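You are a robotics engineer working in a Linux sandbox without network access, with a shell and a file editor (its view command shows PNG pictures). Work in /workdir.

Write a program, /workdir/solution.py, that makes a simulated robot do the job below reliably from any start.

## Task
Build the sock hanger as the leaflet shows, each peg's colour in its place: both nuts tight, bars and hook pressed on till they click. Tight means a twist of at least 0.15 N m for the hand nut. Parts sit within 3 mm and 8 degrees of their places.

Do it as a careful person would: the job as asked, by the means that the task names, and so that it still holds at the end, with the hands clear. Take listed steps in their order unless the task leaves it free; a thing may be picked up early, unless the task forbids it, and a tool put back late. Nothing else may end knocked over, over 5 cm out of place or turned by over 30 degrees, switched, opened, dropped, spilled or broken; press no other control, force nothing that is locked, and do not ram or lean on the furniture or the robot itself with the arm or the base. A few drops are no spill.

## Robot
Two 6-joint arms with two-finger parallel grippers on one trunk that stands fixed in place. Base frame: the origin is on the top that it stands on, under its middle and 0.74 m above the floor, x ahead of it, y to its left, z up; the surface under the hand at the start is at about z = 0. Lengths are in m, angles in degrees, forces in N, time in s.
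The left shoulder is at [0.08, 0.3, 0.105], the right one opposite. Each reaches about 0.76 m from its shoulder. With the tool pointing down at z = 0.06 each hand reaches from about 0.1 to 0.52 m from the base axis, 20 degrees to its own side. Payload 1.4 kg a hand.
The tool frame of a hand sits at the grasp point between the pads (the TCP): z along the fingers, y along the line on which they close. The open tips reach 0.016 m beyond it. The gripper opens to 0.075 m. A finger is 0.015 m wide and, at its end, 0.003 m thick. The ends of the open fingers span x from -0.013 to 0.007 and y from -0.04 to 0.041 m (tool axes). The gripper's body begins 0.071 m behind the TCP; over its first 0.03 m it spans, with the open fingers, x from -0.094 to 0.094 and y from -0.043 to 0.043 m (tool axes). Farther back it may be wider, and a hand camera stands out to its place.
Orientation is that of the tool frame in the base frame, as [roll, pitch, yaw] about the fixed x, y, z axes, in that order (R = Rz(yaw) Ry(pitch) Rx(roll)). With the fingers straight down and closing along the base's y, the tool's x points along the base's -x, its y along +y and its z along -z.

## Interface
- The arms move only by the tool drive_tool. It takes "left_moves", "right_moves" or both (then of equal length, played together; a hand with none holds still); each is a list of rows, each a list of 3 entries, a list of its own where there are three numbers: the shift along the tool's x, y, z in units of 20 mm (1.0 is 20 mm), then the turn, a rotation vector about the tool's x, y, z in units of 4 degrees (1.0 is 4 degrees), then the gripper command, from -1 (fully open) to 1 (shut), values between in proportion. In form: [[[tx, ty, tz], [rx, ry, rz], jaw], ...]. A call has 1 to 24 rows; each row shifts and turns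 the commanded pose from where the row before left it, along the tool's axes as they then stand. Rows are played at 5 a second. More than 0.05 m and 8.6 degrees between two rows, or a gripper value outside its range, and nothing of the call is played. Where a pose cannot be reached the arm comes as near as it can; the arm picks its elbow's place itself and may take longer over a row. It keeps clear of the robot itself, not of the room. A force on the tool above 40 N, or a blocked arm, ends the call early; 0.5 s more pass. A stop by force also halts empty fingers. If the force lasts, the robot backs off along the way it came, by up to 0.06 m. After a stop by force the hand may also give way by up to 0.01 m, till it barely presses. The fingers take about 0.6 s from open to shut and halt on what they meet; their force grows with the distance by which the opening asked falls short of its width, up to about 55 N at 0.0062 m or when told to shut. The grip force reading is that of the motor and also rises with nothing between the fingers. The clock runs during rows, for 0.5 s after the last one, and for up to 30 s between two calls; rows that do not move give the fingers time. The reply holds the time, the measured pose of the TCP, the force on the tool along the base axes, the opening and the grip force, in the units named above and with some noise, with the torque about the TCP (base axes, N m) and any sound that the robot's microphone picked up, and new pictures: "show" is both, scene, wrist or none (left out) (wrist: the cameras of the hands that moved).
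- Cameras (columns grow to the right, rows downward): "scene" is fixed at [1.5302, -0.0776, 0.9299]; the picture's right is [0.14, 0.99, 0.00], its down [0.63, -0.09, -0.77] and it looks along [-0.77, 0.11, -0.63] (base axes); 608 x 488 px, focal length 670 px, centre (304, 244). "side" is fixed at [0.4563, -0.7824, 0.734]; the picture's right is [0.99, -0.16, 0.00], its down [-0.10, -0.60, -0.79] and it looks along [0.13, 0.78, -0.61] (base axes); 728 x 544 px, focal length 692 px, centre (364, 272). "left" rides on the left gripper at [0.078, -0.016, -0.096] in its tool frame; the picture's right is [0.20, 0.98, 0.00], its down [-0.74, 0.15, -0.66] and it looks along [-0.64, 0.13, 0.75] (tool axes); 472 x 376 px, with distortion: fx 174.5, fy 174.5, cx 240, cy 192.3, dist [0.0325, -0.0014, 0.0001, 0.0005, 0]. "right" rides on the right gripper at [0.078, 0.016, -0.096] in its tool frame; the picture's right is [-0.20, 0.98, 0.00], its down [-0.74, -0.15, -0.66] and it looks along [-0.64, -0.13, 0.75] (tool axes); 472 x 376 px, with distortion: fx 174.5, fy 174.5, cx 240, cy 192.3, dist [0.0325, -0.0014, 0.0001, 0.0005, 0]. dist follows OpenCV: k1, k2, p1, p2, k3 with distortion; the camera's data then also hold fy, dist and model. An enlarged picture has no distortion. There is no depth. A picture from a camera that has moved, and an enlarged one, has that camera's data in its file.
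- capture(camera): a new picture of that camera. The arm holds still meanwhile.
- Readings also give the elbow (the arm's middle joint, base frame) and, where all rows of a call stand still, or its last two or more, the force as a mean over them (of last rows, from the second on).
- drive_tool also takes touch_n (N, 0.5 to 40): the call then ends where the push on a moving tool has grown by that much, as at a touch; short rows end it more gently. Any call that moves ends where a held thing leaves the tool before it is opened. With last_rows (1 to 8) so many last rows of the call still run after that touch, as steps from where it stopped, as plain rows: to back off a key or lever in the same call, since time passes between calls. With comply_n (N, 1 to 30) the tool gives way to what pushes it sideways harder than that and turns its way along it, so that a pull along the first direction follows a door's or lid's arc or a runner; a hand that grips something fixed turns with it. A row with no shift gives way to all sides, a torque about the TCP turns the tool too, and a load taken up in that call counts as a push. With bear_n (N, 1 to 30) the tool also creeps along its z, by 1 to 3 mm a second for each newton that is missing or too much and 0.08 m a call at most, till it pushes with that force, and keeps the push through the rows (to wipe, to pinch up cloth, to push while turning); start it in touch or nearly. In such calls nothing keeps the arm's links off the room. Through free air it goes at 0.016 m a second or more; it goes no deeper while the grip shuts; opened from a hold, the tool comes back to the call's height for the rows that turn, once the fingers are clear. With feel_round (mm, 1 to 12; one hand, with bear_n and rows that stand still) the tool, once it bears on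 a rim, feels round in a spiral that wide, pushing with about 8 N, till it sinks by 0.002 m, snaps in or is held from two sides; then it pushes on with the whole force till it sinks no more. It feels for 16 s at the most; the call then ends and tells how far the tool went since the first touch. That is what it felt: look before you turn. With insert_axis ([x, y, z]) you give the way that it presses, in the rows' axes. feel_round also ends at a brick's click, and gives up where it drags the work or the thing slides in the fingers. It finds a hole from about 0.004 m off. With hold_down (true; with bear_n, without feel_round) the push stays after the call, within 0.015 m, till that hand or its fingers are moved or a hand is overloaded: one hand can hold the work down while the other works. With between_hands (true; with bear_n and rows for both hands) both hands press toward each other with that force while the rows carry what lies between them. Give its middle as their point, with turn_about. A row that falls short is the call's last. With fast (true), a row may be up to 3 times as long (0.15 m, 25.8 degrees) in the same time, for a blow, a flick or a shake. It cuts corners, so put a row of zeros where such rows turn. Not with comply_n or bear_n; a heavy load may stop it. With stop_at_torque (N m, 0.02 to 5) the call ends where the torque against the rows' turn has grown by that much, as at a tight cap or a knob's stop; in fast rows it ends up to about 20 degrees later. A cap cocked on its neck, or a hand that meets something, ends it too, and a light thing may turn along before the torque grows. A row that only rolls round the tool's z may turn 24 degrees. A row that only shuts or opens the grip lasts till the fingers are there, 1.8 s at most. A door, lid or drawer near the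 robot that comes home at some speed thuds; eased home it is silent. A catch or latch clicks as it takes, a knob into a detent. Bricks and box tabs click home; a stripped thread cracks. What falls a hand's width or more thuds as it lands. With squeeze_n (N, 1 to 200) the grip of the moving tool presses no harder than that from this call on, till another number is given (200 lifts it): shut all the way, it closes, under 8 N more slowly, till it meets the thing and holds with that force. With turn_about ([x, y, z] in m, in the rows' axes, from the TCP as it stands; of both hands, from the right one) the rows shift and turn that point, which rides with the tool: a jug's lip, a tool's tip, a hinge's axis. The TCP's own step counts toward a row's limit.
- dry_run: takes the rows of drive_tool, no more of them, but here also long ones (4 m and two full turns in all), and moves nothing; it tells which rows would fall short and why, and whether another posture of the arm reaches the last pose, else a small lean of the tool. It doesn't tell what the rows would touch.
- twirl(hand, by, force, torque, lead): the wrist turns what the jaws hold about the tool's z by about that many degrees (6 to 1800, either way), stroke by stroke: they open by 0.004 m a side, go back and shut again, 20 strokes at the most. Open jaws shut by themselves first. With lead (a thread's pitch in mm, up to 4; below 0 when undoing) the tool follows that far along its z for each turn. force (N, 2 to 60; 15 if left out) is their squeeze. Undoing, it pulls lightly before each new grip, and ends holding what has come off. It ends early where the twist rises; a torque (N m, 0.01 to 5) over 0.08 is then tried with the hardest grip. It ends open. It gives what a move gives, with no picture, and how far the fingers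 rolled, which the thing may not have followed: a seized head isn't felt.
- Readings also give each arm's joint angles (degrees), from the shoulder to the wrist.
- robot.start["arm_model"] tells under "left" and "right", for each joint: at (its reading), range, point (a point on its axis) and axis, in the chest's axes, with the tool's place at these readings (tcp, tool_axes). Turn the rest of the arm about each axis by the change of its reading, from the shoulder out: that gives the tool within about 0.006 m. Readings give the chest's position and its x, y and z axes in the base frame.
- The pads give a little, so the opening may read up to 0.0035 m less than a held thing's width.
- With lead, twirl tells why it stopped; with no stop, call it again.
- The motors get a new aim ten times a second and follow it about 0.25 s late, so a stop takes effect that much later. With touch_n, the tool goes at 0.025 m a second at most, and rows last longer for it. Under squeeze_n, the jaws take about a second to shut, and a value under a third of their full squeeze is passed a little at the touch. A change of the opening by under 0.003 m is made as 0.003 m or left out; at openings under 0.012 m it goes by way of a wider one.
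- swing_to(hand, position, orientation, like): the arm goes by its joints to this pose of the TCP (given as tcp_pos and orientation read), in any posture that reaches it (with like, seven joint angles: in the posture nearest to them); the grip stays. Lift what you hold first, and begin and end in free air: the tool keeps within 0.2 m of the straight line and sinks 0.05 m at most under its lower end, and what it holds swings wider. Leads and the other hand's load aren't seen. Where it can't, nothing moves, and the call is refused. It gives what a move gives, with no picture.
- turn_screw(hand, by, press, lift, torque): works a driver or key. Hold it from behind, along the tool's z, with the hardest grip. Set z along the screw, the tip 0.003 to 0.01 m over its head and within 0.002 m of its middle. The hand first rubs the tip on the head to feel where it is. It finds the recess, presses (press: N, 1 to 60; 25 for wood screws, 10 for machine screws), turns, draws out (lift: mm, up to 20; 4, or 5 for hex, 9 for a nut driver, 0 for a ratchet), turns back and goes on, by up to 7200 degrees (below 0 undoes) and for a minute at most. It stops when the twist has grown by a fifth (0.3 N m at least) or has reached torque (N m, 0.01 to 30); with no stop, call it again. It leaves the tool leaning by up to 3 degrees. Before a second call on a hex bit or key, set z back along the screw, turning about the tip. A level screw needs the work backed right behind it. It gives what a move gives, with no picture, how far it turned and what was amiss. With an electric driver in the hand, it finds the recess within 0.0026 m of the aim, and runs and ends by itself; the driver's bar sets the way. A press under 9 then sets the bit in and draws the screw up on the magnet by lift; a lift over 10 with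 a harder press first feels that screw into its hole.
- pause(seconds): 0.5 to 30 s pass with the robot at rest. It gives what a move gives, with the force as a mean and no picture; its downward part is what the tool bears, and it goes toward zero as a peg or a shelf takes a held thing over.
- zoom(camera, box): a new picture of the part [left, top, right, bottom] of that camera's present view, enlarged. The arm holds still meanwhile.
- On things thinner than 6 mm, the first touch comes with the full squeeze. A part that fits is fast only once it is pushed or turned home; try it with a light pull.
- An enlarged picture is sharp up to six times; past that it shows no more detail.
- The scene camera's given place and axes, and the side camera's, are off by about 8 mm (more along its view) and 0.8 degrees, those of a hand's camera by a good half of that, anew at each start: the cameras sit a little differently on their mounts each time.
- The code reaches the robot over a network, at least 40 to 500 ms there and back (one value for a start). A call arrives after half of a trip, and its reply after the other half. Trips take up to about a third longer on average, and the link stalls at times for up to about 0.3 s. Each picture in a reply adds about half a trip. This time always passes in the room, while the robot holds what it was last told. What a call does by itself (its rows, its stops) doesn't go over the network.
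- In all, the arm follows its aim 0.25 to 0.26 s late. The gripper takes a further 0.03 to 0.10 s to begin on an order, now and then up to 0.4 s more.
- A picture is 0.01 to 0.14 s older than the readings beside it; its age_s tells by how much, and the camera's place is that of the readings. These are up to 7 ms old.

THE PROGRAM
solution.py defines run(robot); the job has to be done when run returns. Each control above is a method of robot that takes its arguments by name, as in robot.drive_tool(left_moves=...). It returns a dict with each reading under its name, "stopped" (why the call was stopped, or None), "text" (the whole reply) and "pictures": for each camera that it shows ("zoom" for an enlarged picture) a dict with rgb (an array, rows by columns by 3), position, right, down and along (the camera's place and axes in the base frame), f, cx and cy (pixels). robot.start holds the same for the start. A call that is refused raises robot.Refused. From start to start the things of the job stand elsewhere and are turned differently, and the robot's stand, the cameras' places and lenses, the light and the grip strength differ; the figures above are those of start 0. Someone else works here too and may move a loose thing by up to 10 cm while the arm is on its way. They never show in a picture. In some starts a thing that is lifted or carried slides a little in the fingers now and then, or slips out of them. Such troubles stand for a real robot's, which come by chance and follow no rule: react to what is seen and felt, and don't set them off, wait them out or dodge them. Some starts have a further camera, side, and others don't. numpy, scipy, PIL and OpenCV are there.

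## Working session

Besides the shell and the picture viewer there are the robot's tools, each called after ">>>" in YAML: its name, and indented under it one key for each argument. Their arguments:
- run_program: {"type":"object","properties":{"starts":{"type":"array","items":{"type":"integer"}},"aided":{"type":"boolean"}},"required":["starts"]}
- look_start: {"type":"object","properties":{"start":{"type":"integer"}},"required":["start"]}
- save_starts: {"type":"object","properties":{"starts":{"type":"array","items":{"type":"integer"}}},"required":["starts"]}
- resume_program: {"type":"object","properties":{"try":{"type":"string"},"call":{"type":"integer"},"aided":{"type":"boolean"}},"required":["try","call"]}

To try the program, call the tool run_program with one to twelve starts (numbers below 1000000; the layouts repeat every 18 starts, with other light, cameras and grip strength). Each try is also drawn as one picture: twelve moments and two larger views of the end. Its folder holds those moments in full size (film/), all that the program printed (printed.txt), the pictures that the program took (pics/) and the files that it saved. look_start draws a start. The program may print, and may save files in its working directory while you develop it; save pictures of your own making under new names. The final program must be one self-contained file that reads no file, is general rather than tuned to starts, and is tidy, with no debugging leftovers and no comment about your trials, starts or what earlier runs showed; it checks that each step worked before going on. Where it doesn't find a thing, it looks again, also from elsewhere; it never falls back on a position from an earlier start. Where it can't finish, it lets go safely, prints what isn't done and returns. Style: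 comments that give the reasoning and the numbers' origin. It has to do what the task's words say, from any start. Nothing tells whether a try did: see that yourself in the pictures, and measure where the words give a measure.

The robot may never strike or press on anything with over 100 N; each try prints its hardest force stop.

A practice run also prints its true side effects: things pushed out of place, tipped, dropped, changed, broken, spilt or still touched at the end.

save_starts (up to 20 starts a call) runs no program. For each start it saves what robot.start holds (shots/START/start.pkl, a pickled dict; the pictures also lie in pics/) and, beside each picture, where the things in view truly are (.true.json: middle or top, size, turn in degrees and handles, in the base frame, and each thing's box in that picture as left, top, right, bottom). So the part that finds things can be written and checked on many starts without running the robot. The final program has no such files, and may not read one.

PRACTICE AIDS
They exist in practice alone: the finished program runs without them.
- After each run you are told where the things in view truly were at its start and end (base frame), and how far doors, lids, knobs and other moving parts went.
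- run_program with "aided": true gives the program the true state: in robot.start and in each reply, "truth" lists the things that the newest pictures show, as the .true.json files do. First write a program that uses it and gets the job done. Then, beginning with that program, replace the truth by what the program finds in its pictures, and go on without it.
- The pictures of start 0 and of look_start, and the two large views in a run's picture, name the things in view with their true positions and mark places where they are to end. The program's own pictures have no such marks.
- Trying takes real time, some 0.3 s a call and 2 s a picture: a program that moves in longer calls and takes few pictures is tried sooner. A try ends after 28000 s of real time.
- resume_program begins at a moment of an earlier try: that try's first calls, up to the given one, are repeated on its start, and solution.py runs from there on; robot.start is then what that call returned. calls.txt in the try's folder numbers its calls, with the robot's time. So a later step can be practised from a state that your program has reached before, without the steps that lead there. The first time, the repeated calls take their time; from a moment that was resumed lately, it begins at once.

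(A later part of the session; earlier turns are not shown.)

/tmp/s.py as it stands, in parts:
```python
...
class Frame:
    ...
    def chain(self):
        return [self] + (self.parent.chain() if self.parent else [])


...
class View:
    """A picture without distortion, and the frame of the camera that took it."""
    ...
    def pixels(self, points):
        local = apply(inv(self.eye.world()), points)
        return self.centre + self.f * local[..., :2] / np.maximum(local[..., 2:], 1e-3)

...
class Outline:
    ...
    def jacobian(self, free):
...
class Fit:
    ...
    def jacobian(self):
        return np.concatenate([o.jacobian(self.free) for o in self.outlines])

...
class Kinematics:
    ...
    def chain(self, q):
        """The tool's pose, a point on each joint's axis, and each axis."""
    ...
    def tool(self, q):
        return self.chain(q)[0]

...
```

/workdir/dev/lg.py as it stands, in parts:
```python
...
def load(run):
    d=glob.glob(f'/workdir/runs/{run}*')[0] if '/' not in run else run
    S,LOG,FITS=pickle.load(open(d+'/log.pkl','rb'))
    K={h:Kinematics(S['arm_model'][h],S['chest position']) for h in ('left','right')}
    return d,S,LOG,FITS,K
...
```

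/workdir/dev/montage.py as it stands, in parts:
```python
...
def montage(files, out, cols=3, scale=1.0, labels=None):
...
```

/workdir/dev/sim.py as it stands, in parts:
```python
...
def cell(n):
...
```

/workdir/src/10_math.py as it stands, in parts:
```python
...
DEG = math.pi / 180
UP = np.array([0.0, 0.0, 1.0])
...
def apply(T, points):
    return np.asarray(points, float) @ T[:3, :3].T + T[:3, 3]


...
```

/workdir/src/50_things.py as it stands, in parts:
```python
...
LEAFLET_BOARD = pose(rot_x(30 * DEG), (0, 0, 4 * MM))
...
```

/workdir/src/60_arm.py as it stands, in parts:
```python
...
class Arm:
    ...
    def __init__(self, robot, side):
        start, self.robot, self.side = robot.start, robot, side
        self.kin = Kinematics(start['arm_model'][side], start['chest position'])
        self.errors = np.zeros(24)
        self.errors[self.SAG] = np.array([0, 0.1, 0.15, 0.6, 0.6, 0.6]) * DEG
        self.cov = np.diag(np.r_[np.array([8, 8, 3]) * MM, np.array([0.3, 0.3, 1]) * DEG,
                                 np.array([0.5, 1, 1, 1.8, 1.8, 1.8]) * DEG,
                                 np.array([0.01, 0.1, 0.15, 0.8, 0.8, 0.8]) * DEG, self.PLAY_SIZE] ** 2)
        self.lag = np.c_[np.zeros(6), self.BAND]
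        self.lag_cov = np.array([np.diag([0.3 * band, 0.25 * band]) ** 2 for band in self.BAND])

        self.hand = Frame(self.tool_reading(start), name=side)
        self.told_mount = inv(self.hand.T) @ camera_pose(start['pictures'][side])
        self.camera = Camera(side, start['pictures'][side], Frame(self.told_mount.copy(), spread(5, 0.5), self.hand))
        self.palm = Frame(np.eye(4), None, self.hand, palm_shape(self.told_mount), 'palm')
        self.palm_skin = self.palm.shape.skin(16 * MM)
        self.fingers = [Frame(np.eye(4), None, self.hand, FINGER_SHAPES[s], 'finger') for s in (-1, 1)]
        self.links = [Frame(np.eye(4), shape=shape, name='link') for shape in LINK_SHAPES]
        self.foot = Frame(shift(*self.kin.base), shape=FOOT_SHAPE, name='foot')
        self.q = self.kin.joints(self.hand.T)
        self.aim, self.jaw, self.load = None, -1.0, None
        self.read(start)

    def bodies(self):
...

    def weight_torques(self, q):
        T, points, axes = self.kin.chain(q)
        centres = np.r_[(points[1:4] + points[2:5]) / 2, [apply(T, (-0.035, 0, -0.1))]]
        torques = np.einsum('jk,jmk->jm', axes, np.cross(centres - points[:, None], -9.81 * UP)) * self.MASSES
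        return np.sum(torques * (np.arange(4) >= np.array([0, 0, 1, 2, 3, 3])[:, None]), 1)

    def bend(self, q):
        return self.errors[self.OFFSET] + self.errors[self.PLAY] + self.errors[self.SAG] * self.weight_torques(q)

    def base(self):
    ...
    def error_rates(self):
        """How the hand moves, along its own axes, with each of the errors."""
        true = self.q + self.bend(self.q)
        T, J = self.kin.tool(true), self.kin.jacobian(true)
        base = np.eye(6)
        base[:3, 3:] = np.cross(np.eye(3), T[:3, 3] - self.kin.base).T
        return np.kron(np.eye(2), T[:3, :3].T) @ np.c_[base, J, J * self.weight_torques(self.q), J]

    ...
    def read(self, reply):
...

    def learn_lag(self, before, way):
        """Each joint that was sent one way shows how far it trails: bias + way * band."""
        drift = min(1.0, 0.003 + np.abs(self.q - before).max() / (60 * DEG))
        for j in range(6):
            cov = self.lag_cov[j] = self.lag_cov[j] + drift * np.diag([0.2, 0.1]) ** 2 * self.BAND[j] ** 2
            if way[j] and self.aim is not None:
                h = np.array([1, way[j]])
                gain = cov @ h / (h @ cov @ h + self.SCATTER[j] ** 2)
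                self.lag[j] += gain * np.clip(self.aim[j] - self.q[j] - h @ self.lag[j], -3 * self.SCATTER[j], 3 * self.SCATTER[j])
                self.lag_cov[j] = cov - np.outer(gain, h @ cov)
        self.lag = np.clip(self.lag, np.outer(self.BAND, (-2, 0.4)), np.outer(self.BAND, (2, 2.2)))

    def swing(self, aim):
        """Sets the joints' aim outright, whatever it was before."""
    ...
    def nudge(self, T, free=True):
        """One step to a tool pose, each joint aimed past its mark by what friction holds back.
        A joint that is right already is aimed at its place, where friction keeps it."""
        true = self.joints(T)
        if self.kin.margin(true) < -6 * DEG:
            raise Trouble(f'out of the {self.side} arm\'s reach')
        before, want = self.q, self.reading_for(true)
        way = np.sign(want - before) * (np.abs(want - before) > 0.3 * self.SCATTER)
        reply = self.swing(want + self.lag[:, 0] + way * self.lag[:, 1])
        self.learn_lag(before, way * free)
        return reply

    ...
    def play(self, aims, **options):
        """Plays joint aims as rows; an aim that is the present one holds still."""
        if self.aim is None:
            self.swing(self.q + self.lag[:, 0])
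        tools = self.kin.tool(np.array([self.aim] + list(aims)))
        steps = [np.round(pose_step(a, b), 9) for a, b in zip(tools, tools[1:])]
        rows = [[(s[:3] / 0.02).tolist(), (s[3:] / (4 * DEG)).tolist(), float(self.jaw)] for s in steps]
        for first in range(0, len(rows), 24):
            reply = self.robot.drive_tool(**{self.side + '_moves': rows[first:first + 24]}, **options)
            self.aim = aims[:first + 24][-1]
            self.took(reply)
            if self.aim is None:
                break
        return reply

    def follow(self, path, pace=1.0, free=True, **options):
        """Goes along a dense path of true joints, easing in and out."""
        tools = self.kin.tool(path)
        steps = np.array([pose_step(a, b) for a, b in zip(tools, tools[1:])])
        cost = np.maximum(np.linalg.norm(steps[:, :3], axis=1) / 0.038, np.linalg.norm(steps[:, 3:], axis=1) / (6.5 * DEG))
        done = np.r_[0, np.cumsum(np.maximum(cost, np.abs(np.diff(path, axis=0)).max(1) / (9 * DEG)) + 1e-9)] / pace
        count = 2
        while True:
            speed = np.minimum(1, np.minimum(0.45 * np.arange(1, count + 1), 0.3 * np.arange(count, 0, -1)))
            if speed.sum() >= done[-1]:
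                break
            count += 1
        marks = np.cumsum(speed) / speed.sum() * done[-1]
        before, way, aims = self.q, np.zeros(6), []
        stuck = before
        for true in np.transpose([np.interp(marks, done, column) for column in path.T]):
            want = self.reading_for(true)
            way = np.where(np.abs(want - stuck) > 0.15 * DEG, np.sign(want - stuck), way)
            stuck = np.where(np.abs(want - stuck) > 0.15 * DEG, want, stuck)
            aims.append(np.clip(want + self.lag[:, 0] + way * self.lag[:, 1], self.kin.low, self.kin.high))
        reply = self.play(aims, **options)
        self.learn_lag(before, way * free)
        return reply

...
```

```bash
cd /workdir && cat dev/hooks.py dev/e8.py dev/build.sh dev/sim.py dev/lg.py dev/mock.py dev/env.py dev/montage.py
```

```text
# ================= DEV HOOKS =================
import pickle,time,traceback
np.set_printoptions(precision=2,suppress=True,linewidth=190)
LOG=[]; FITS=[]; MMD=np.array([1e3]*3+[1/DEG]*3)
KIT=pose(rot_z(-45*DEG),(0.5165,-0.0075,0))
def at(u,v,z,a=0): return KIT@pose(rot_z(a*DEG),np.array([u,v,z])*MM)
def kp(u,v,z,heading,tilt,roll=0): return KIT@pose(pointing(heading*DEG,tilt*DEG,roll*DEG),np.array([u,v,z])*MM)
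class Spy:
    me=None
    def __init__(s,robot): s.r=robot; s.start=robot.start; s.Refused=robot.Refused; s.n=0; s.t=robot.start.get('time',0); s.note={}; Spy.me=s; s.cell=None
    def __getattr__(s,name):
        if name.startswith('__'): raise AttributeError(name)
        f=getattr(s.r,name)
        def g(**kw):
            r=f(**kw); s.n+=1; s.t=r.get('time',s.t)
            rec={k:v for k,v in r.items() if k!='pictures'}
            rec['pictures']={c:{k:v for k,v in p.items() if k!='rgb'} for c,p in (r.get('pictures') or {}).items()}
            for p in (r.get('pictures') or {}).values(): p['call']=s.n
            LOG.append((s.n,name,kw,rec,dict(s.note,wall=time.time())))
            if r.get('stopped'): say('STOPPED',name,r['stopped'])
            extra=[k for k in r if k not in KNOWN and name!='zoom']
            if extra: say('EXTRA',{k:r[k] for k in extra})
            return r
        return g
    def save(s):
        pickle.dump(({k:v for k,v in s.start.items() if k!='pictures'},LOG,FITS),open('log.pkl','wb'))
KNOWN={'stopped','text','time','pictures','chest position','chest axes','truth'}|{h+'_'+k for h in('left','right') for k in('tcp_pos','orientation','wrist_force','wrist_torque','grip_width','grasp_force','joint angles','elbow','mean force')}|{h+" joints allow a turn about the tool's z of" for h in('left','right')}
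LINES=[]
def say(*a):
    LINES.append(f'[{Spy.me.n} {Spy.me.t:.0f}s] '+' '.join(str(x) for x in a))
_vinit=View.__init__
def _vi(self,picture,eye):
    _vinit(self,picture,eye); self.call=picture.get('call',0); self.pic={k:v for k,v in picture.items() if k!='rgb'}
View.__init__=_vi
_solve=Fit.solve
def _fs(self,search=True):
    t=time.process_time(); _solve(self,search)
    FITS.append(dict(n=Spy.me.n,views=[(v.call,v.pic,v.eye.world()) for v in self.views],bodies=[(b.name,b.world(),b in self.bodies,b in self.free) for b in self.scene],
        sup={(v.call,self.scene.index(b)):(float(h.mean()) if len(h) else 0,len(h)) for (v,b),h in self.matched.items()},free=[(f.name,f.world(),np.sqrt(np.diag(self.cov_of(f)))) for f in self.free],strayed=self.strayed(),
        arms={a.side:(a.q.copy(),a.hand.T.copy(),a.camera.frame.T.copy(),a.width) for a in Spy.me.cell.arms} if Spy.me.cell else {},cpu=time.process_time()-t,note=dict(Spy.me.note)))
    st=self.strayed().reshape(-1,6)*MMD
    say('fit',len(FITS)-1,'%.2f/%d'%self.support(),' '.join(f'{f.name or "cam"}:{np.linalg.norm(x[:3]):.1f},{np.linalg.norm(x[3:]):.1f}'+('(%.2f/%d)'%self.support(f) if f.shape is not None else '') for f,x in zip(self.free,st)),'cpu%.1f'%FITS[-1]['cpu'])
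    return self
Fit.solve=_fs
def guarded(fn,tail=25):
    def run(robot):
        rb=Spy(robot)
        try: fn(rb)
        except Exception: say(traceback.format_exc()[-900:])
        finally:
            rb.save(); open('trace.txt','w').write('\n'.join(LINES)+'\n'); print('\n'.join(LINES[-tail:]))
    return run
ROW=[['blue','yellow','yellow','blue','blue'],['yellow','red','blue','yellow','red']]
def known_survey(rb):
    c=Cell(rb); rb.cell=c
    c.tray=c.add('tray',KIT.copy()); c.spine=c.add('spine',at(0,0,88))
    for i in range(4): c.add('bar',at(222.7+41*i,0,20))
    for r in (0,1):
        for i in range(5): c.add(ROW[r][i],at(RACK_ROWS[r],46*(i-2),76))
    c.add('nut',at(30,100,8)); c.add('nut',at(-30,100,8)); c.add('post',at(-335.3,55,8,90)); c.add('hook',at(-335.2,-85,8))
    V=[View(rb.start['pictures'][k.name],k.frame) for k in c.fixed]; refs=list(c.things)
    c.leaflet=L=c.add('leaflet',at(-74,-173,0)); L.cov=spread((12,8,.01),(.01,.01,5))
    for v in V: c.fit([v],[],refs).keep()
    best=None
    for a in (-8,-4,0,4,8):
        for u in (-60,-75,-90):
            L.T=at(u,-175,0,a); L.cov=spread((6,6,.01),(.01,.01,2)); f=Fit(V,[L],c.scene(),[L]); _solve(f); s=f.support()[0]
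            if best is None or s>best[0]: best=(s,L.T)
    L.T=best[1]; say('leaflet',round(best[0],2),pose_step(KIT,L.T)*MMD)
    return c
def who(c,a,q,w,load=None):
    S=c.scene(); g0=c.gaps(a,q[None],w,ignore=S,load=load,reach=.03).min(); out={'own':round(g0*1e3,1)} if g0<.0299 else {}
    for b in S:
        g=c.gaps(a,q[None],w,ignore=[x for x in S if x is not b],load=load,reach=.03).min()
        if g<g0-1e-6: out[b.name+str(S.index(b))]=round(g*1e3,1)
    return {k:float(v) for k,v in out.items()}
_route=Cell.route
def _rt(self,arm,goal,opening,*a):
    t=time.process_time()
    try: return _route(self,arm,goal,opening,*a)
    except Trouble:
        for q in (arm.joints(),goal): say('noroute',q/DEG,who(self,arm,q,opening,arm.load))
        raise
    finally:
        if time.process_time()-t>2: say('route cpu %.1f'%(time.process_time()-t))
Cell.route=_rt
import io,base64,zlib
def _shared():
    d={'shape:'+k:v for k,v in SHAPES.items()}; d.update({'fs%d'%k:v for k,v in FINGER_SHAPES.items()}); d.update({'ls%d'%k:v for k,v in enumerate(LINK_SHAPES)})
    d.update(foot=FOOT_SHAPE,trunk=TRUNK_SHAPE,robot=Spy.me); d.update({'cls:'+k:v for k,v in globals().items() if isinstance(v,type) and v.__module__==Cell.__module__}); return d
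def checkpoint(c,name):
    ids={id(v):k for k,v in _shared().items()}
    class P(pickle.Pickler):
        def persistent_id(s,o): return ids.get(id(o))
    f=io.BytesIO(); P(f,4).dump((Spy.me.n,c)); open(f'cp_{name}.pkl','wb').write(zlib.compress(f.getvalue())); say('checkpoint',name)
def restore(rb):
    sh=_shared()
    class U(pickle.Unpickler):
        def persistent_load(s,k): return sh[k]
    rb.n,c=U(io.BytesIO(zlib.decompress(base64.b64decode(CHECKPOINT)))).load(); rb.cell=c
    if hasattr(rb.r,'adopt'): rb.r.adopt(c)
    return c
def leaf_plan(c,L,T,places):
    best=None
    for t in (56,59,62,65,68):
        for x in (-20,-10,0,10,20):
            G=LEAFLET_BOARD@pose(pointing(0,t*DEG),np.array([x,-1.5,301-12])*MM)
            H=LEAFLET_BOARD@shift(0,-.003,.03)@inv(LEAFLET_BOARD)@G@pose(rot_y(-5*DEG)@rot_z(-12*DEG))
            def merit(P):
                q=L.joints(np.array([P@G,shift(z=.025)@P@G,P@H])); m=L.kin.margin(q).min()/DEG
                return m if m<0 else min(m,c.gaps(L,q,.04,ignore=[c.leaflet]).min()*1e3,16)
            m=merit(T)
            if m<0: continue
            for k,P in enumerate(places):
                s=min(m,merit(P))-abs(x)*.08-t*.05-k
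                if best is None or s>best[0]: best=(s,t,x,k,G,H,P)
    say('leaf grip',best[:4]); return best[4:]
def main(rb):
    c=known_survey(rb); L,R=c.arms; lf=c.leaflet
    L.slide(shift(z=.04)@L.hand.T); R.slide(shift(0,-.01,.03)@R.hand.T); c.rest(R); say('mount R',c.find_mount(R))
    c.travel(L,np.array([60,-20,95,72,0,0])*DEG); say('mount L',c.find_mount(L)); c.snap(L.camera)
    refs=[b for b in c.things if b is not lf]
    rng=np.random.default_rng(1)
    for k,T in enumerate((kp(-300,30,190,30,25),kp(-135,82,190,0,35),kp(-30,60,150,10,45),kp(-150,-60,190,10,40))):
        rb.note['phase']='look'; c.travel(L,T,.03); c.fit([c.snap(L.camera)],[],refs).keep()
        if k in (1,2):
            rb.note['phase']='nudge'; P=L.hand.T; E=[]
            for d in (3,1,1,.5,.5,0,0):
                P=shift(*(np.r_[rng.normal(size=2)*d/1.4,-4]*MM))@P
                L.nudge(P); E.append((P-L.hand.T)[:3,3]*1e3)
            say('nudge',np.round(E,1).T,'band',L.lag[:,1]/DEG)
            c.fit([c.snap(L.camera)],[],refs).keep()
    rb.note['phase']='leaf'
    G,H,park=leaf_plan(c,L,lf.T,[pose(rot_z(a*DEG),(.16,.55,0))@shift(y=.09) for a in (10,15,20)])
    c.travel(L,lf.T@H,.045); lf.cov=spread((4,4,.01),(.01,.01,1))
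    c.fit([c.snap(L.camera),c.snap(c.fixed[0],apply(lf.T,lf.shape.corners))],[lf],c.things).keep()
    T0=lf.T.copy(); n=lf.T[:3,:3]@LEAFLET_BOARD[:3,1]
    L.slide(shift(*(-.006*n))@T0@G); L.settle(T0@G,1.5*MM,2); say('force',L.force); f0=L.force
    c.snap(c.fixed[0],cube(L.hand.T[:3,3],.13))
    L.set_jaws(0); say('width',L.width,L.force)
    lf.T=inv(L.hand.T)@lf.T; lf.parent=L.hand; L.load=lf
    L.slide(shift(z=.03)@L.hand.T,.3); say('lifted',L.force,L.torque,pose_step(T0,lf.world())*MMD,(L.aim-L.q)/DEG)
    lf.cov=spread(3,3); f=Fit([c.snap(k,apply(lf.world(),lf.shape.corners)) for k in c.fixed],[lf],c.scene(),[lf]).solve(); say('seen',pose_step(T0,lf.world())*MMD)
    c.travel(L,shift(z=.04)@park@inv(lf.T),pace=.6,room=.025,lean=18*DEG); say('carried',L.force,(L.aim-L.q)/DEG)
    lf.cov=spread(3,3); f=Fit([c.snap(k) for k in c.fixed],[lf],c.scene(),[lf]).solve(); say('seen',pose_step(park,lf.world())*MMD)
    L.slide(shift(z=-.005)@park@inv(lf.T),.3); say('down',L.force,pose_step(park,lf.world())*MMD)
    c.snap(L.camera)
    L.set_jaws(.045); lf.T=park; lf.parent=None; L.load=None
    L.slide(park@H); c.snap(L.camera); c.rest(L)
    for k in c.fixed: c.snap(k)
    checkpoint(c,'parked')
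run=guarded(main,60)
#!/bin/bash
# build.sh [experiment.py [checkpoint.pkl]]
cd /workdir
if [ -n "$1" ]; then cat src/*.py dev/hooks.py "$1" > solution.py; else cat src/*.py > solution.py; fi
if [ -n "$2" ]; then echo "CHECKPOINT='$(base64 -w0 $2)'" >> solution.py; fi
"""Offline cell with the known layout, no robot."""
exec(open('/workdir/dev/env.py').read())
LEAF=pickle.load(open('/workdir/dev/leaflets.pkl','rb'))
ROW=[['blue','yellow','yellow','blue','blue'],['yellow','red','blue','yellow','red']]
def kp(u,v,z,heading,tilt,roll=0): return KIT@pose(pointing(heading*DEG,tilt*DEG,roll*DEG),np.array([u,v,z])*MM)
class R0:
    class Refused(Exception): pass
def cell(n):
    r=R0(); r.start=pickle.load(open(f'/workdir/shots/{n}/start.pkl','rb')); c=Cell(r)
    c.tray=c.add('tray',KIT.copy()); c.spine=c.add('spine',at(0,0,88))
    for i in range(4): c.add('bar',at(222.7+41*i,0,20))
    for r in (0,1):
        for i in range(5): c.add(ROW[r][i],at(RACK_ROWS[r],46*(i-2),76))
    c.add('nut',at(30,100,8)); c.add('nut',at(-30,100,8)); c.add('post',at(-335.3,55,8,90)); c.add('hook',at(-335.2,-85,8))
    v=LEAF[n%18]; c.leaflet=c.add('leaflet',(v if isinstance(v,np.ndarray) else v[0]).copy())
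    for a in c.arms: put(a,c.HOME[a.side])
    return c
def put(a,q,w=None):
    q=a.joints(q) if np.ndim(q)==2 else q
    a.q=a.reading_for(q); a.q=a.reading_for(q); a.place()
    if w is not None:
        a.width=w
        for f,s in zip(a.fingers,(-1,1)): f.T=shift(y=s*w/2)
def who(c,a,q,w,load=None):
    out={}
    S=c.scene()
    for b in S:
        g=c.gaps(a,q[None],w,ignore=[x for x in S if x is not b],load=load,reach=.05).min()
        if g<.0299 and b not in a.bodies(): out[b.name+str(S.index(b))]=float(round(g*1e3,1))
    return out
exec(open('/workdir/dev/sim.py').read())
def load(run):
    d=glob.glob(f'/workdir/runs/{run}*')[0] if '/' not in run else run
    S,LOG,FITS=pickle.load(open(d+'/log.pkl','rb'))
    K={h:Kinematics(S['arm_model'][h],S['chest position']) for h in ('left','right')}
    return d,S,LOG,FITS,K
def rd(r,h): return pose(Rotation.from_euler('xyz',r[h+'_orientation'],degrees=True).as_matrix(),r[h+'_tcp_pos'])
def picfiles(d,LOG):
    """call number -> zoom file"""
    fs=sorted(glob.glob(d+'/pics/*_zoom.png'),key=lambda f:int(os.path.basename(f).split('_')[0])); ns=[e[0] for e in LOG if e[1]=='zoom']
    return dict(zip(ns,fs[len(fs)-len(ns):]))
ALL=dict(SHAPES,trunk=TRUNK_SHAPE,foot=FOOT_SHAPE)
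def fitscene(F):
    out=[];nf=nl=0
    for name,T,shown,free in F['bodies']:
        if name=='finger': sh=FINGER_SHAPES[(-1,1)[nf%2]]; nf+=1
        elif name=='link': sh=LINK_SHAPES[nl%3]; nl+=1
        elif name=='palm': sh=palm_shape(pose(pos=(.078,0,-.096)))
        else: sh=ALL[name]
        b=Frame(T,None,None,sh,name); b.shown=shown; out.append(b)
    return out
def fitviews(d,LOG,F):
    pf=picfiles(d,LOG); return [View(loadpic(pf[call]),Frame(E)) for call,pic,E in F['views'] if call in pf]
def showfit(d,LOG,F,scale=1,only=None):
    S=fitscene(F); return [overlay(v,[b for b in S if (b.shown if only is None else b.name in only)],S,scale,5) for v in fitviews(d,LOG,F)]
"""Kinematic stand-in for the robot: catches Python errors and joint limits before a real run."""
import pickle,sys,os,numpy as np,time
src=open('solution.py').read(); G={}; exec(compile(src,'solution.py','exec'),G); globals().update({k:v for k,v in G.items() if not k.startswith('__')})
class Mock:
    class Refused(Exception): pass
    def __init__(s,n=1):
        s.start=pickle.load(open(f'shots/{n}/start.pkl','rb')); s.t=0; s.n=0; s.pics=0; s.w={'left':.075,'right':.075}
        s.T={h:pose(Rotation.from_euler('xyz',s.start[h+'_orientation'],degrees=True).as_matrix(),s.start[h+'_tcp_pos']) for h in ('left','right')}
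        s.K={h:Kinematics(s.start['arm_model'][h],s.start['chest position']) for h in s.T}
        s.mount={h:inv(s.T[h])@camera_pose(s.start['pictures'][h]) for h in s.T}
        s.q={h:s.K[h].joints(s.T[h]) for h in s.T}
    def adopt(s,c):
        for a in c.arms: s.q[a.side]=a.q.copy(); s.T[a.side]=a.kin.tool(a.q if a.aim is None else a.aim); s.w[a.side]=a.width
    def track(s,h):
        c=s.K[h].joints(s.T[h]); assert np.all(np.isfinite(c)); s.q[h]=np.clip(s.q[h],c-Arm.BAND,c+Arm.BAND)
    def reply(s,show=()):
        r={k:v for k,v in s.start.items() if k not in('pictures','arm_model')}; r['time']=s.t; s.n+=1; r['pictures']={}; R={}
        for h in s.T:
            R[h]=T=s.K[h].tool(s.q[h]); r[h+'_grip_width']=s.w[h]
            r[h+'_tcp_pos']=T[:3,3].tolist(); r[h+'_orientation']=Rotation.from_matrix(T[:3,:3]).as_euler('xyz',degrees=True).tolist(); r[h+'_joint angles']=s.K[h].to_reading(s.q[h])
        for c in show:
            p=dict(s.start['pictures'][c]); s.pics+=1; p['rgb']=p['rgb']*0+100
            if c in s.T:
                E=R[c]@s.mount[c]; p.update(position=E[:3,3],right=E[:3,0],down=E[:3,1],along=E[:3,2])
            r['pictures'][c]=p
        return r
    def drive_tool(s,left_moves=None,right_moves=None,show=None,**kw):
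        for h,rows in (('left',left_moves),('right',right_moves)):
            if rows is None: continue
            assert 1<=len(rows)<=24
            k=3 if kw.get('fast') else 1
            for t,w,j in rows:
                assert np.linalg.norm(t)*.02<=.05*k and np.linalg.norm(w)*4<=8.6*k and -1<=j<=1,(t,w,j)
                s.T[h]=step_pose(s.T[h],np.r_[np.array(t)*.02,np.array(w)*4*DEG]); assert s.K[h].margin(s.K[h].joints(s.T[h]))>-.2; s.track(h); s.w[h]=(1-j)/2*.075
            n=len(rows)
        s.t+=.2*n+.7; return s.reply([h for h,m in (('left',left_moves),('right',right_moves)) if m] if show=='wrist' else ())
    def swing_to(s,hand,position,orientation,like=None):
        s.T[hand]=pose(Rotation.from_euler('xyz',orientation,degrees=True).as_matrix(),position); s.t+=1; s.track(hand); return s.reply()
    def pause(s,seconds): s.t+=seconds; return s.reply()
    def capture(s,camera): return s.reply([camera])
    def zoom(s,camera,box):
        r=s.reply([camera]); s.t+=.2; return {'stopped':None,'text':'','pictures':{'zoom':r['pictures'][camera]}}
# blank pictures: fits change nothing and claim success
_real=Fit.search
Fit.search=lambda self,scale:(_real(self,scale) if self.views[0].rgb.std()>1 else 0)
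_sup=Fit.support
Fit.support=lambda self,body=None,view=None:(_sup(self,body,view) if self.views[0].rgb.std()>1 else (1.,200))
m=Mock(int(sys.argv[1]) if len(sys.argv)>1 else 1); os.chdir('/tmp'); t0=time.time(); run(m); print('mock ok: calls',m.n,'pictures',m.pics,'time',round(m.t),'cpu',round(time.time()-t0,1))
import sys,os,json,glob,pickle,time,itertools
SRC=sorted(glob.glob('/workdir/src/*.py'))
for _f in SRC: exec(compile(open(_f).read(),_f,'exec'))
np.set_printoptions(precision=2,suppress=True,linewidth=190)
sys.path.insert(0,'/workdir/dev')
from montage import montage
KIT=pose(rot_z(-45*DEG),(0.5165,-0.0075,0))
def at(u,v,z,a=0): return KIT@pose(rot_z(a*DEG),np.array([u,v,z])*MM)
def loadpic(f):
    j=json.load(open(f[:-4]+'.json')); j['rgb']=cv2.imread(f)[:,:,::-1].copy()
    if 'dist' in j:
        K=np.array([[j['f'],0,j['cx']-.5],[0,j['fy'],j['cy']-.5],[0,0,1]]); j['rgb']=cv2.undistort(j['rgb'],K,np.array(j['dist']))
    return j
def overlay(view,bodies,scene,scale=1,spacing=3):
    im=cv2.resize(view.rgb[:,:,::-1].copy(),None,fx=scale,fy=scale,interpolation=cv2.INTER_CUBIC)
    scene=[b for b in scene if view.shows(b)]
    for b in bodies:
        if not view.shows(b): continue
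        o=Outline(view,b,scene,spacing/scale)
        for (u,v),pl in zip(o.start,o.plain):
            im[min(int((v+.5)*scale),im.shape[0]-1),min(int((u+.5)*scale),im.shape[1]-1)]=(0,255,0) if pl else (255,0,255)
            if scale<=1: im[min(int((v+.5)*scale)+1,im.shape[0]-1),min(int((u+.5)*scale),im.shape[1]-1)]=(0,255,0) if pl else (255,0,255)
    return im
MMD=np.array([1e3]*3+[1/DEG]*3)
import sys, cv2, numpy as np
def montage(files, out, cols=3, scale=1.0, labels=None):
    ims=[cv2.imread(f) if isinstance(f,str) else f for f in files]
    h=max(i.shape[0] for i in ims); w=max(i.shape[1] for i in ims)
    rows=(len(ims)+cols-1)//cols
    M=np.zeros((rows*h,cols*w,3),np.uint8)
    for k,i in enumerate(ims):
        i=i.copy()
        lab = labels[k] if labels else (files[k].split('/')[-1] if isinstance(files[k],str) else str(k))
        cv2.putText(i,lab,(4,14),cv2.FONT_HERSHEY_SIMPLEX,0.5,(0,255,255),1,cv2.LINE_AA)
        M[(k//cols)*h:(k//cols)*h+i.shape[0],(k%cols)*w:(k%cols)*w+i.shape[1]]=i
    if scale!=1: M=cv2.resize(M,None,fx=scale,fy=scale,interpolation=cv2.INTER_AREA if scale<1 else cv2.INTER_CUBIC)
    cv2.imwrite(out,M)
if __name__=='__main__':
    montage(sys.argv[4:],sys.argv[1],int(sys.argv[2]),float(sys.argv[3]))
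```

View /workdir/start0/pics/000_scene.png

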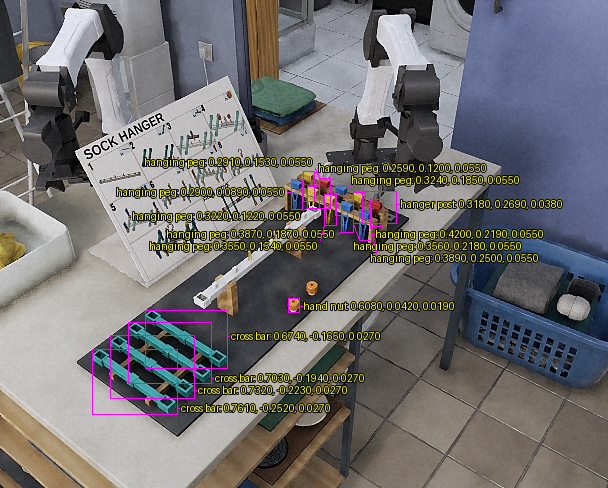

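View /workdir/start0/pics/000_side.png

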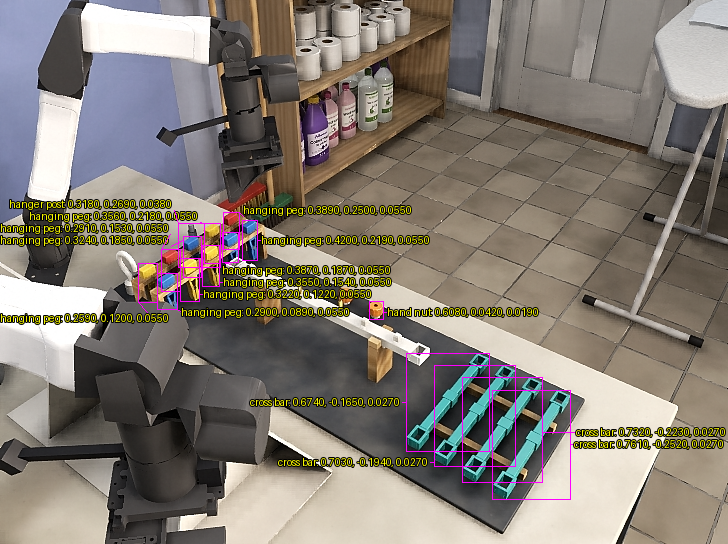

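```bash
cd /workdir && ls view runs runs/001*/pics | head -150; cat runs/001*/calls.txt | head -40
```

```text
runs:
001_start0
004_start2
005_start2
006_start14
006_start2
006_start5
007_start2
007_start5
008_start2
008_start5
009_start2
010_start2
011_start2
012_start2
013_start2

runs/001_start0/pics:
000_left.json
000_left.png
000_right.json
000_right.png
000_scene.json
000_scene.png
000_side.json
000_side.png
001_zoom.json
001_zoom.png
002_zoom.json
002_zoom.png
003_zoom.json
003_zoom.png
004_zoom.json
004_zoom.png
005_zoom.json
005_zoom.png
006_zoom.json
006_zoom.png
007_zoom.json
007_zoom.png
008_zoom.json
008_zoom.png
009_zoom.json
009_zoom.png
010_zoom.json
010_zoom.png
011_zoom.json
011_zoom.png

view:
a.png
b.png
1 0.1 s zoom
2 0.2 s zoom
3 0.4 s zoom
4 0.5 s zoom
5 0.7 s zoom
6 0.8 s zoom
7 1.0 s zoom
8 1.1 s zoom
9 1.3 s zoom
10 1.5 s zoom
11 1.7 s zoom
```

```bash
cd /workdir && python3 dev/montage.py view/a.png 4 0.5 runs/001_start0/pics/0*_zoom.png
```

```text
(no output)
```

View /workdir/view/a.png

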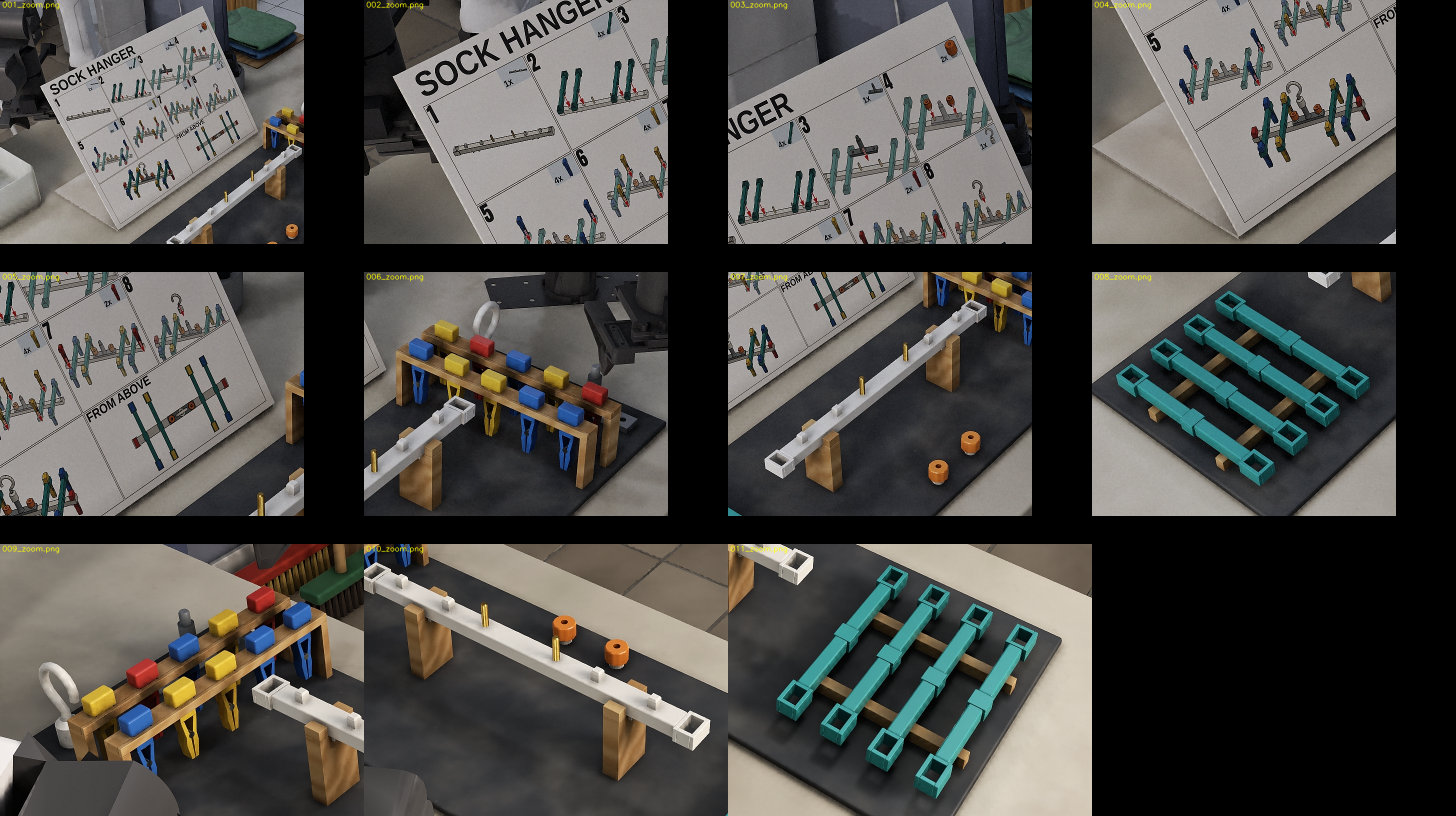

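```bash
cd /workdir && cat > /tmp/a.py <<'E'
exec(open('/workdir/dev/sim.py').read())
ims=[]
a=cv2.imread('runs/001_start0/pics/004_zoom.png')[110:340,260:530]; b=cv2.imread('runs/001_start0/pics/005_zoom.png')[20:400,200:520]
top=np.hstack([cv2.resize(a,(640,545),interpolation=cv2.INTER_CUBIC),cv2.resize(b,(460,545),interpolation=cv2.INTER_CUBIC)])
cv2.imwrite('view/a.png',top)
for n in range(18):
    c=cell(n); v=View(c.robot.start['pictures']['scene'],c.fixed[0].frame)
    P=apply(c.leaflet.T@LEAFLET_BOARD,np.array([(.21,0,.11),(-.21,0,.11),(-.21,0,0),(.21,0,0)]))
    px=v.pixels(P).astype(np.float32)
    H=cv2.getPerspectiveTransform(px,np.float32([(0,0),(480,0),(480,126),(0,126)]))
    ims.append(cv2.warpPerspective(v.rgb[:,:,::-1].copy(),H,(480,126),flags=cv2.INTER_CUBIC))
montage(ims,'view/b.png',3,1)
E
python3 /tmp/a.py
```

```text
(no output)
```

View /workdir/view/a.png

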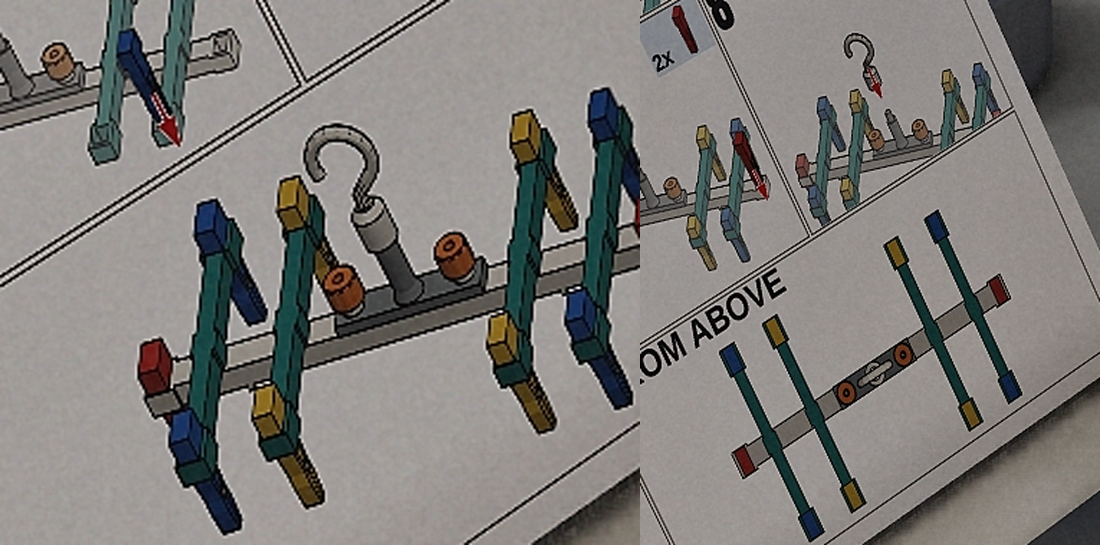

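View /workdir/view/b.png

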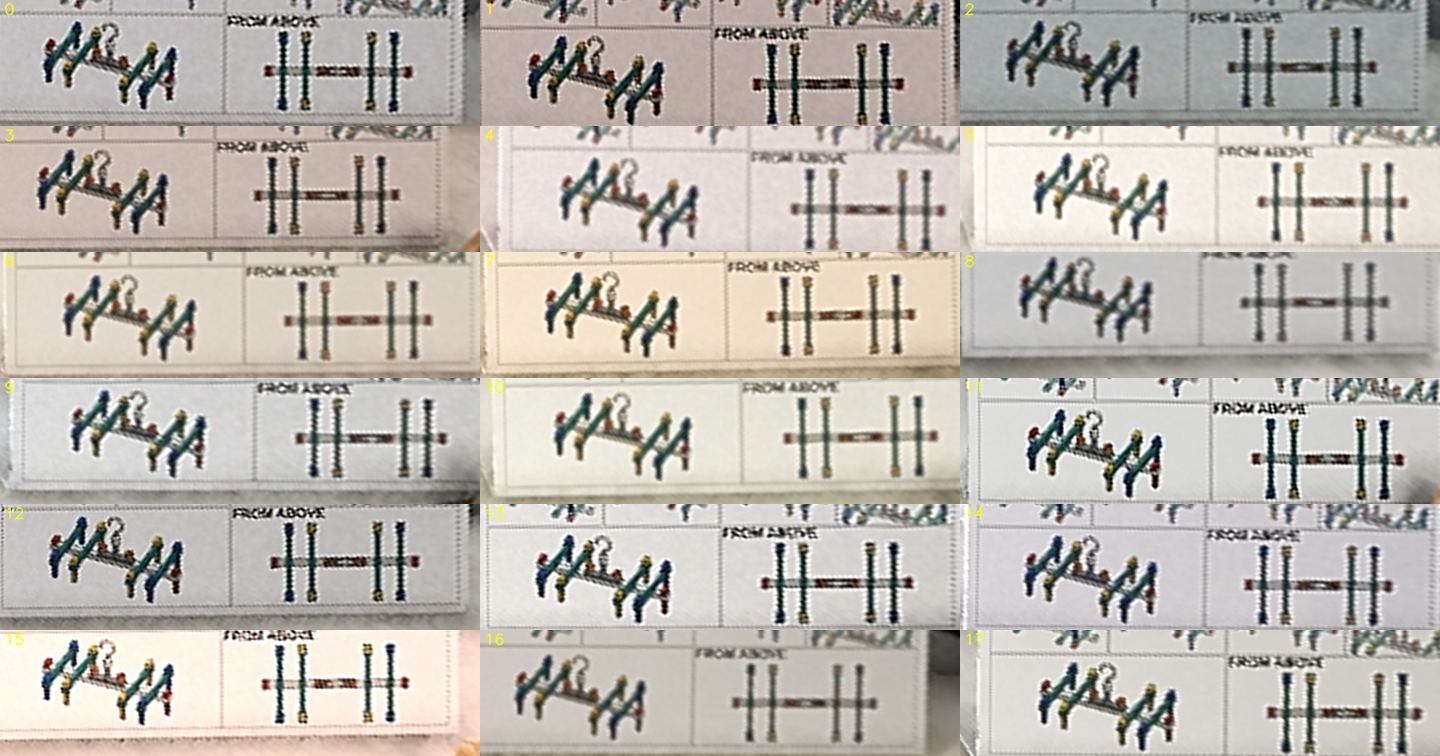

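```bash
cd /workdir
python3 - <<'E'
import re
p='src/60_arm.py'; s=open(p).read()
s=s.replace("""        self.aim, self.jaw, self.load = None, -1.0, None
""","""        self.aim, self.jaw, self.load = None, -1.0, None
        self.bear()
""")
s=s.replace("""    def weight_torques(self, q):
        T, points, axes = self.kin.chain(q)
        centres = np.r_[(points[1:4] + points[2:5]) / 2, [apply(T, (-0.035, 0, -0.1))]]
        torques = np.einsum('jk,jmk->jm', axes, np.cross(centres - points[:, None], -9.81 * UP)) * self.MASSES
        return np.sum(torques * (np.arange(4) >= np.array([0, 0, 1, 2, 3, 3])[:, None]), 1)

    def bend(self, q):
        return self.errors[self.OFFSET] + self.errors[self.PLAY] + self.errors[self.SAG] * self.weight_torques(q)
""","""    def bear(self, force=(0, 0, 0), point=(0, 0, 0)):
        \"\"\"From now on the joints are aimed so as to stand a force (base axes) at a point of the tool.\"\"\"
        self.outer = np.array(force, float), np.array(point, float)

    def outer_torques(self, q):
        force, point = self.outer
        return force @ self.kin.jacobian(q, apply(self.kin.tool(q), point))[:3]

    def torques(self, q):
        T, points, axes = self.kin.chain(q)
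        centres = np.r_[(points[1:4] + points[2:5]) / 2, [apply(T, (-0.035, 0, -0.1))]]
        weights = np.einsum('jk,jmk->jm', axes, np.cross(centres - points[:, None], -9.81 * UP)) * self.MASSES
        return np.sum(weights * (np.arange(4) >= np.array([0, 0, 1, 2, 3, 3])[:, None]), 1) + self.outer_torques(q)

    def bend(self, q):
        return self.errors[self.OFFSET] + self.errors[self.PLAY] + self.errors[self.SAG] * self.torques(q)
""")
s=s.replace("J * self.weight_torques(self.q)","J * self.torques(self.q)")
s=s.replace("""        drift = min(1.0, 0.003""","""        drift = min(1.0, 0.003""")
s=s.replace("""                self.lag[j] += gain * np.clip(self.aim[j] - self.q[j] - h @ self.lag[j], -3 * self.SCATTER[j], 3 * self.SCATTER[j])
""","""                miss = self.aim[j] - self.aim_for(self.q, way)[j]
                self.lag[j] += gain * np.clip(miss, -3 * self.SCATTER[j], 3 * self.SCATTER[j])
""")
s=s.replace("""    def learn_lag(self, before, way):""","""    def aim_for(self, q, way=0):
        \"\"\"The aim that brings the readings to q, for joints that come moving this way (-1, 0 or 1).\"\"\"
        return q + self.lag[:, 0] + way * self.lag[:, 1] - self.outer_torques(q) / self.STIFFNESS

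    def learn_lag(self, before, way):""")
s=s.replace("self.swing(want + self.lag[:, 0] + way * self.lag[:, 1])","self.swing(self.aim_for(want, way))")
s=s.replace("self.swing(self.q + self.lag[:, 0])","self.swing(self.aim_for(self.q))")
s=s.replace("np.clip(want + self.lag[:, 0] + way * self.lag[:, 1], self.kin.low, self.kin.high)","np.clip(self.aim_for(want, way), self.kin.low, self.kin.high)")
open(p,'w').write(s)
E
python3 - <<'E'
exec(open('/workdir/dev/sim.py').read())
c=cell(2); 
for a in c.arms: print(a.kin.low/DEG,a.kin.high/DEG)
exec(open('/workdir/dev/lg.py').read())
d,S,LOG,FITS,K=load('013')
print(LOG[5][3]['text'])
E
cat runs/013_start2/trace.txt | tail -22
```

```text
[-173.  -88.    2.  -88.  -88. -118.] [148. 118. 175.  88.  88. 118.]
[-148.  -88.    2.  -88.  -88. -118.] [173. 118. 175.  88.  88. 118.]
time: 9.7
left_tcp_pos: [0.4103, 0.2942, 0.1567]
left_orientation: [-179.4, 2.6, 179.9]
left_wrist_force: [-1.9, 1.0, -0.2]
left_mean force: [-2.9, 0.07, -1.66]
left_wrist_torque: [0.0, -0.09, -0.02]
left_grip_width: 0.075
left_grasp_force: 0.0
left_joint angles: [0.6, 26.5, 0.0, 64.1, 86.8, 89.4, 0.5]
left_elbow: [0.1979, 0.2989, 0.3407]
right_tcp_pos: [0.3301, -0.6915, 0.316]
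right_orientation: [-179.3, 52.1, 125.4]
right_wrist_force: [-1.5, 2.6, -2.5]
right_mean force: [-2.2, 3.13, -4.29]
right_wrist_torque: [0.03, 0.03, -0.01]
right_grip_width: 0.075
right_grasp_force: 0.0
right_joint angles: [-55.3, 18.9, 0.0, 50.1, 58.9, 90.2, -0.5]
right_elbow: [0.1201, -0.387, 0.3549]
right joints allow a turn about the tool's z of: [120.0, -120.0]
chest position: [-0.0, -0.0, 0.1051]
chest axes: [[1.0, 0.0, 0.0], [0.0, 1.0, 0.0], [0.0, 0.0, 1.0]]
[26 30s] nudge [[ 0.1  0.5  0.  -0.1  0.5  0.1  0.6]
 [-0.3  0.8 -0.5  1.4 -0.3  0.3  0.9]
 [-0.1  1.8  0.4  1.7  0.9  0.5 -0.3]] band [0.16 0.75 0.49 0.57 0.36 0.2 ]
[27 30s] fit 8 0.89/215 left:1.8,0.2 cpu0.0
[29 32s] fit 9 0.84/212 left:2.0,0.3 cpu0.0
[36 38s] nudge [[-0.7  0.  -0.1  0.7  0.2  0.1 -0.8]
 [-1.2  0.4 -0.8  0.3 -0.6  1.1 -0.7]
 [ 0.9  0.1  0.9  1.6  0.9 -1.4 -1.8]] band [0.13 0.81 0.46 0.59 0.32 0.2 ]
[37 38s] fit 10 0.81/216 left:2.4,0.1 cpu0.1
[39 41s] fit 11 0.85/214 left:2.9,0.3 cpu0.1
[39 41s] leaf grip (11.75, 65, 0, 1)
[42 46s] fit 12 0.96/561 left:6.5,0.6 cam:6.8,0.3 leaflet:0.8,0.2(0.97/291) cpu0.1
[45 50s] force [-0.1 -1.8 -0.5]
[47 52s] width 0.0028 [ 0.  -4.2  0.2]
[48 54s] lifted [ 0.2  6.1 -7.5] [-0.15  0.07  0.01] [-7.49  1.91 16.91  1.06  1.96 -0.45] [ 0.04 -0.14 -1.4   0.08 -0.85  0.6 ]
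[50 54s] fit 13 0.84/421 leaflet:3.0,0.5(0.84/421) cpu0.1
[50 54s] seen [-4.68  1.05 16.25  0.62  1.81 -0.41]
[53 68s] carried [ 2.6 -0.9  6.3] [ 0.79  0.69  0.63 -0.59 -0.72  3.86]
[55 68s] fit 14 0.92/153 leaflet:20.3,4.4(0.92/153) cpu0.1
[55 68s] seen [ -9.62 -35.08  29.58  -5.45   2.7    1.08]
[56 71s] down [-2.4 -4.  32.6] [ 8.82  6.84 44.75  3.39 -2.61  1.18]
[63 79s] checkpoint parked
```

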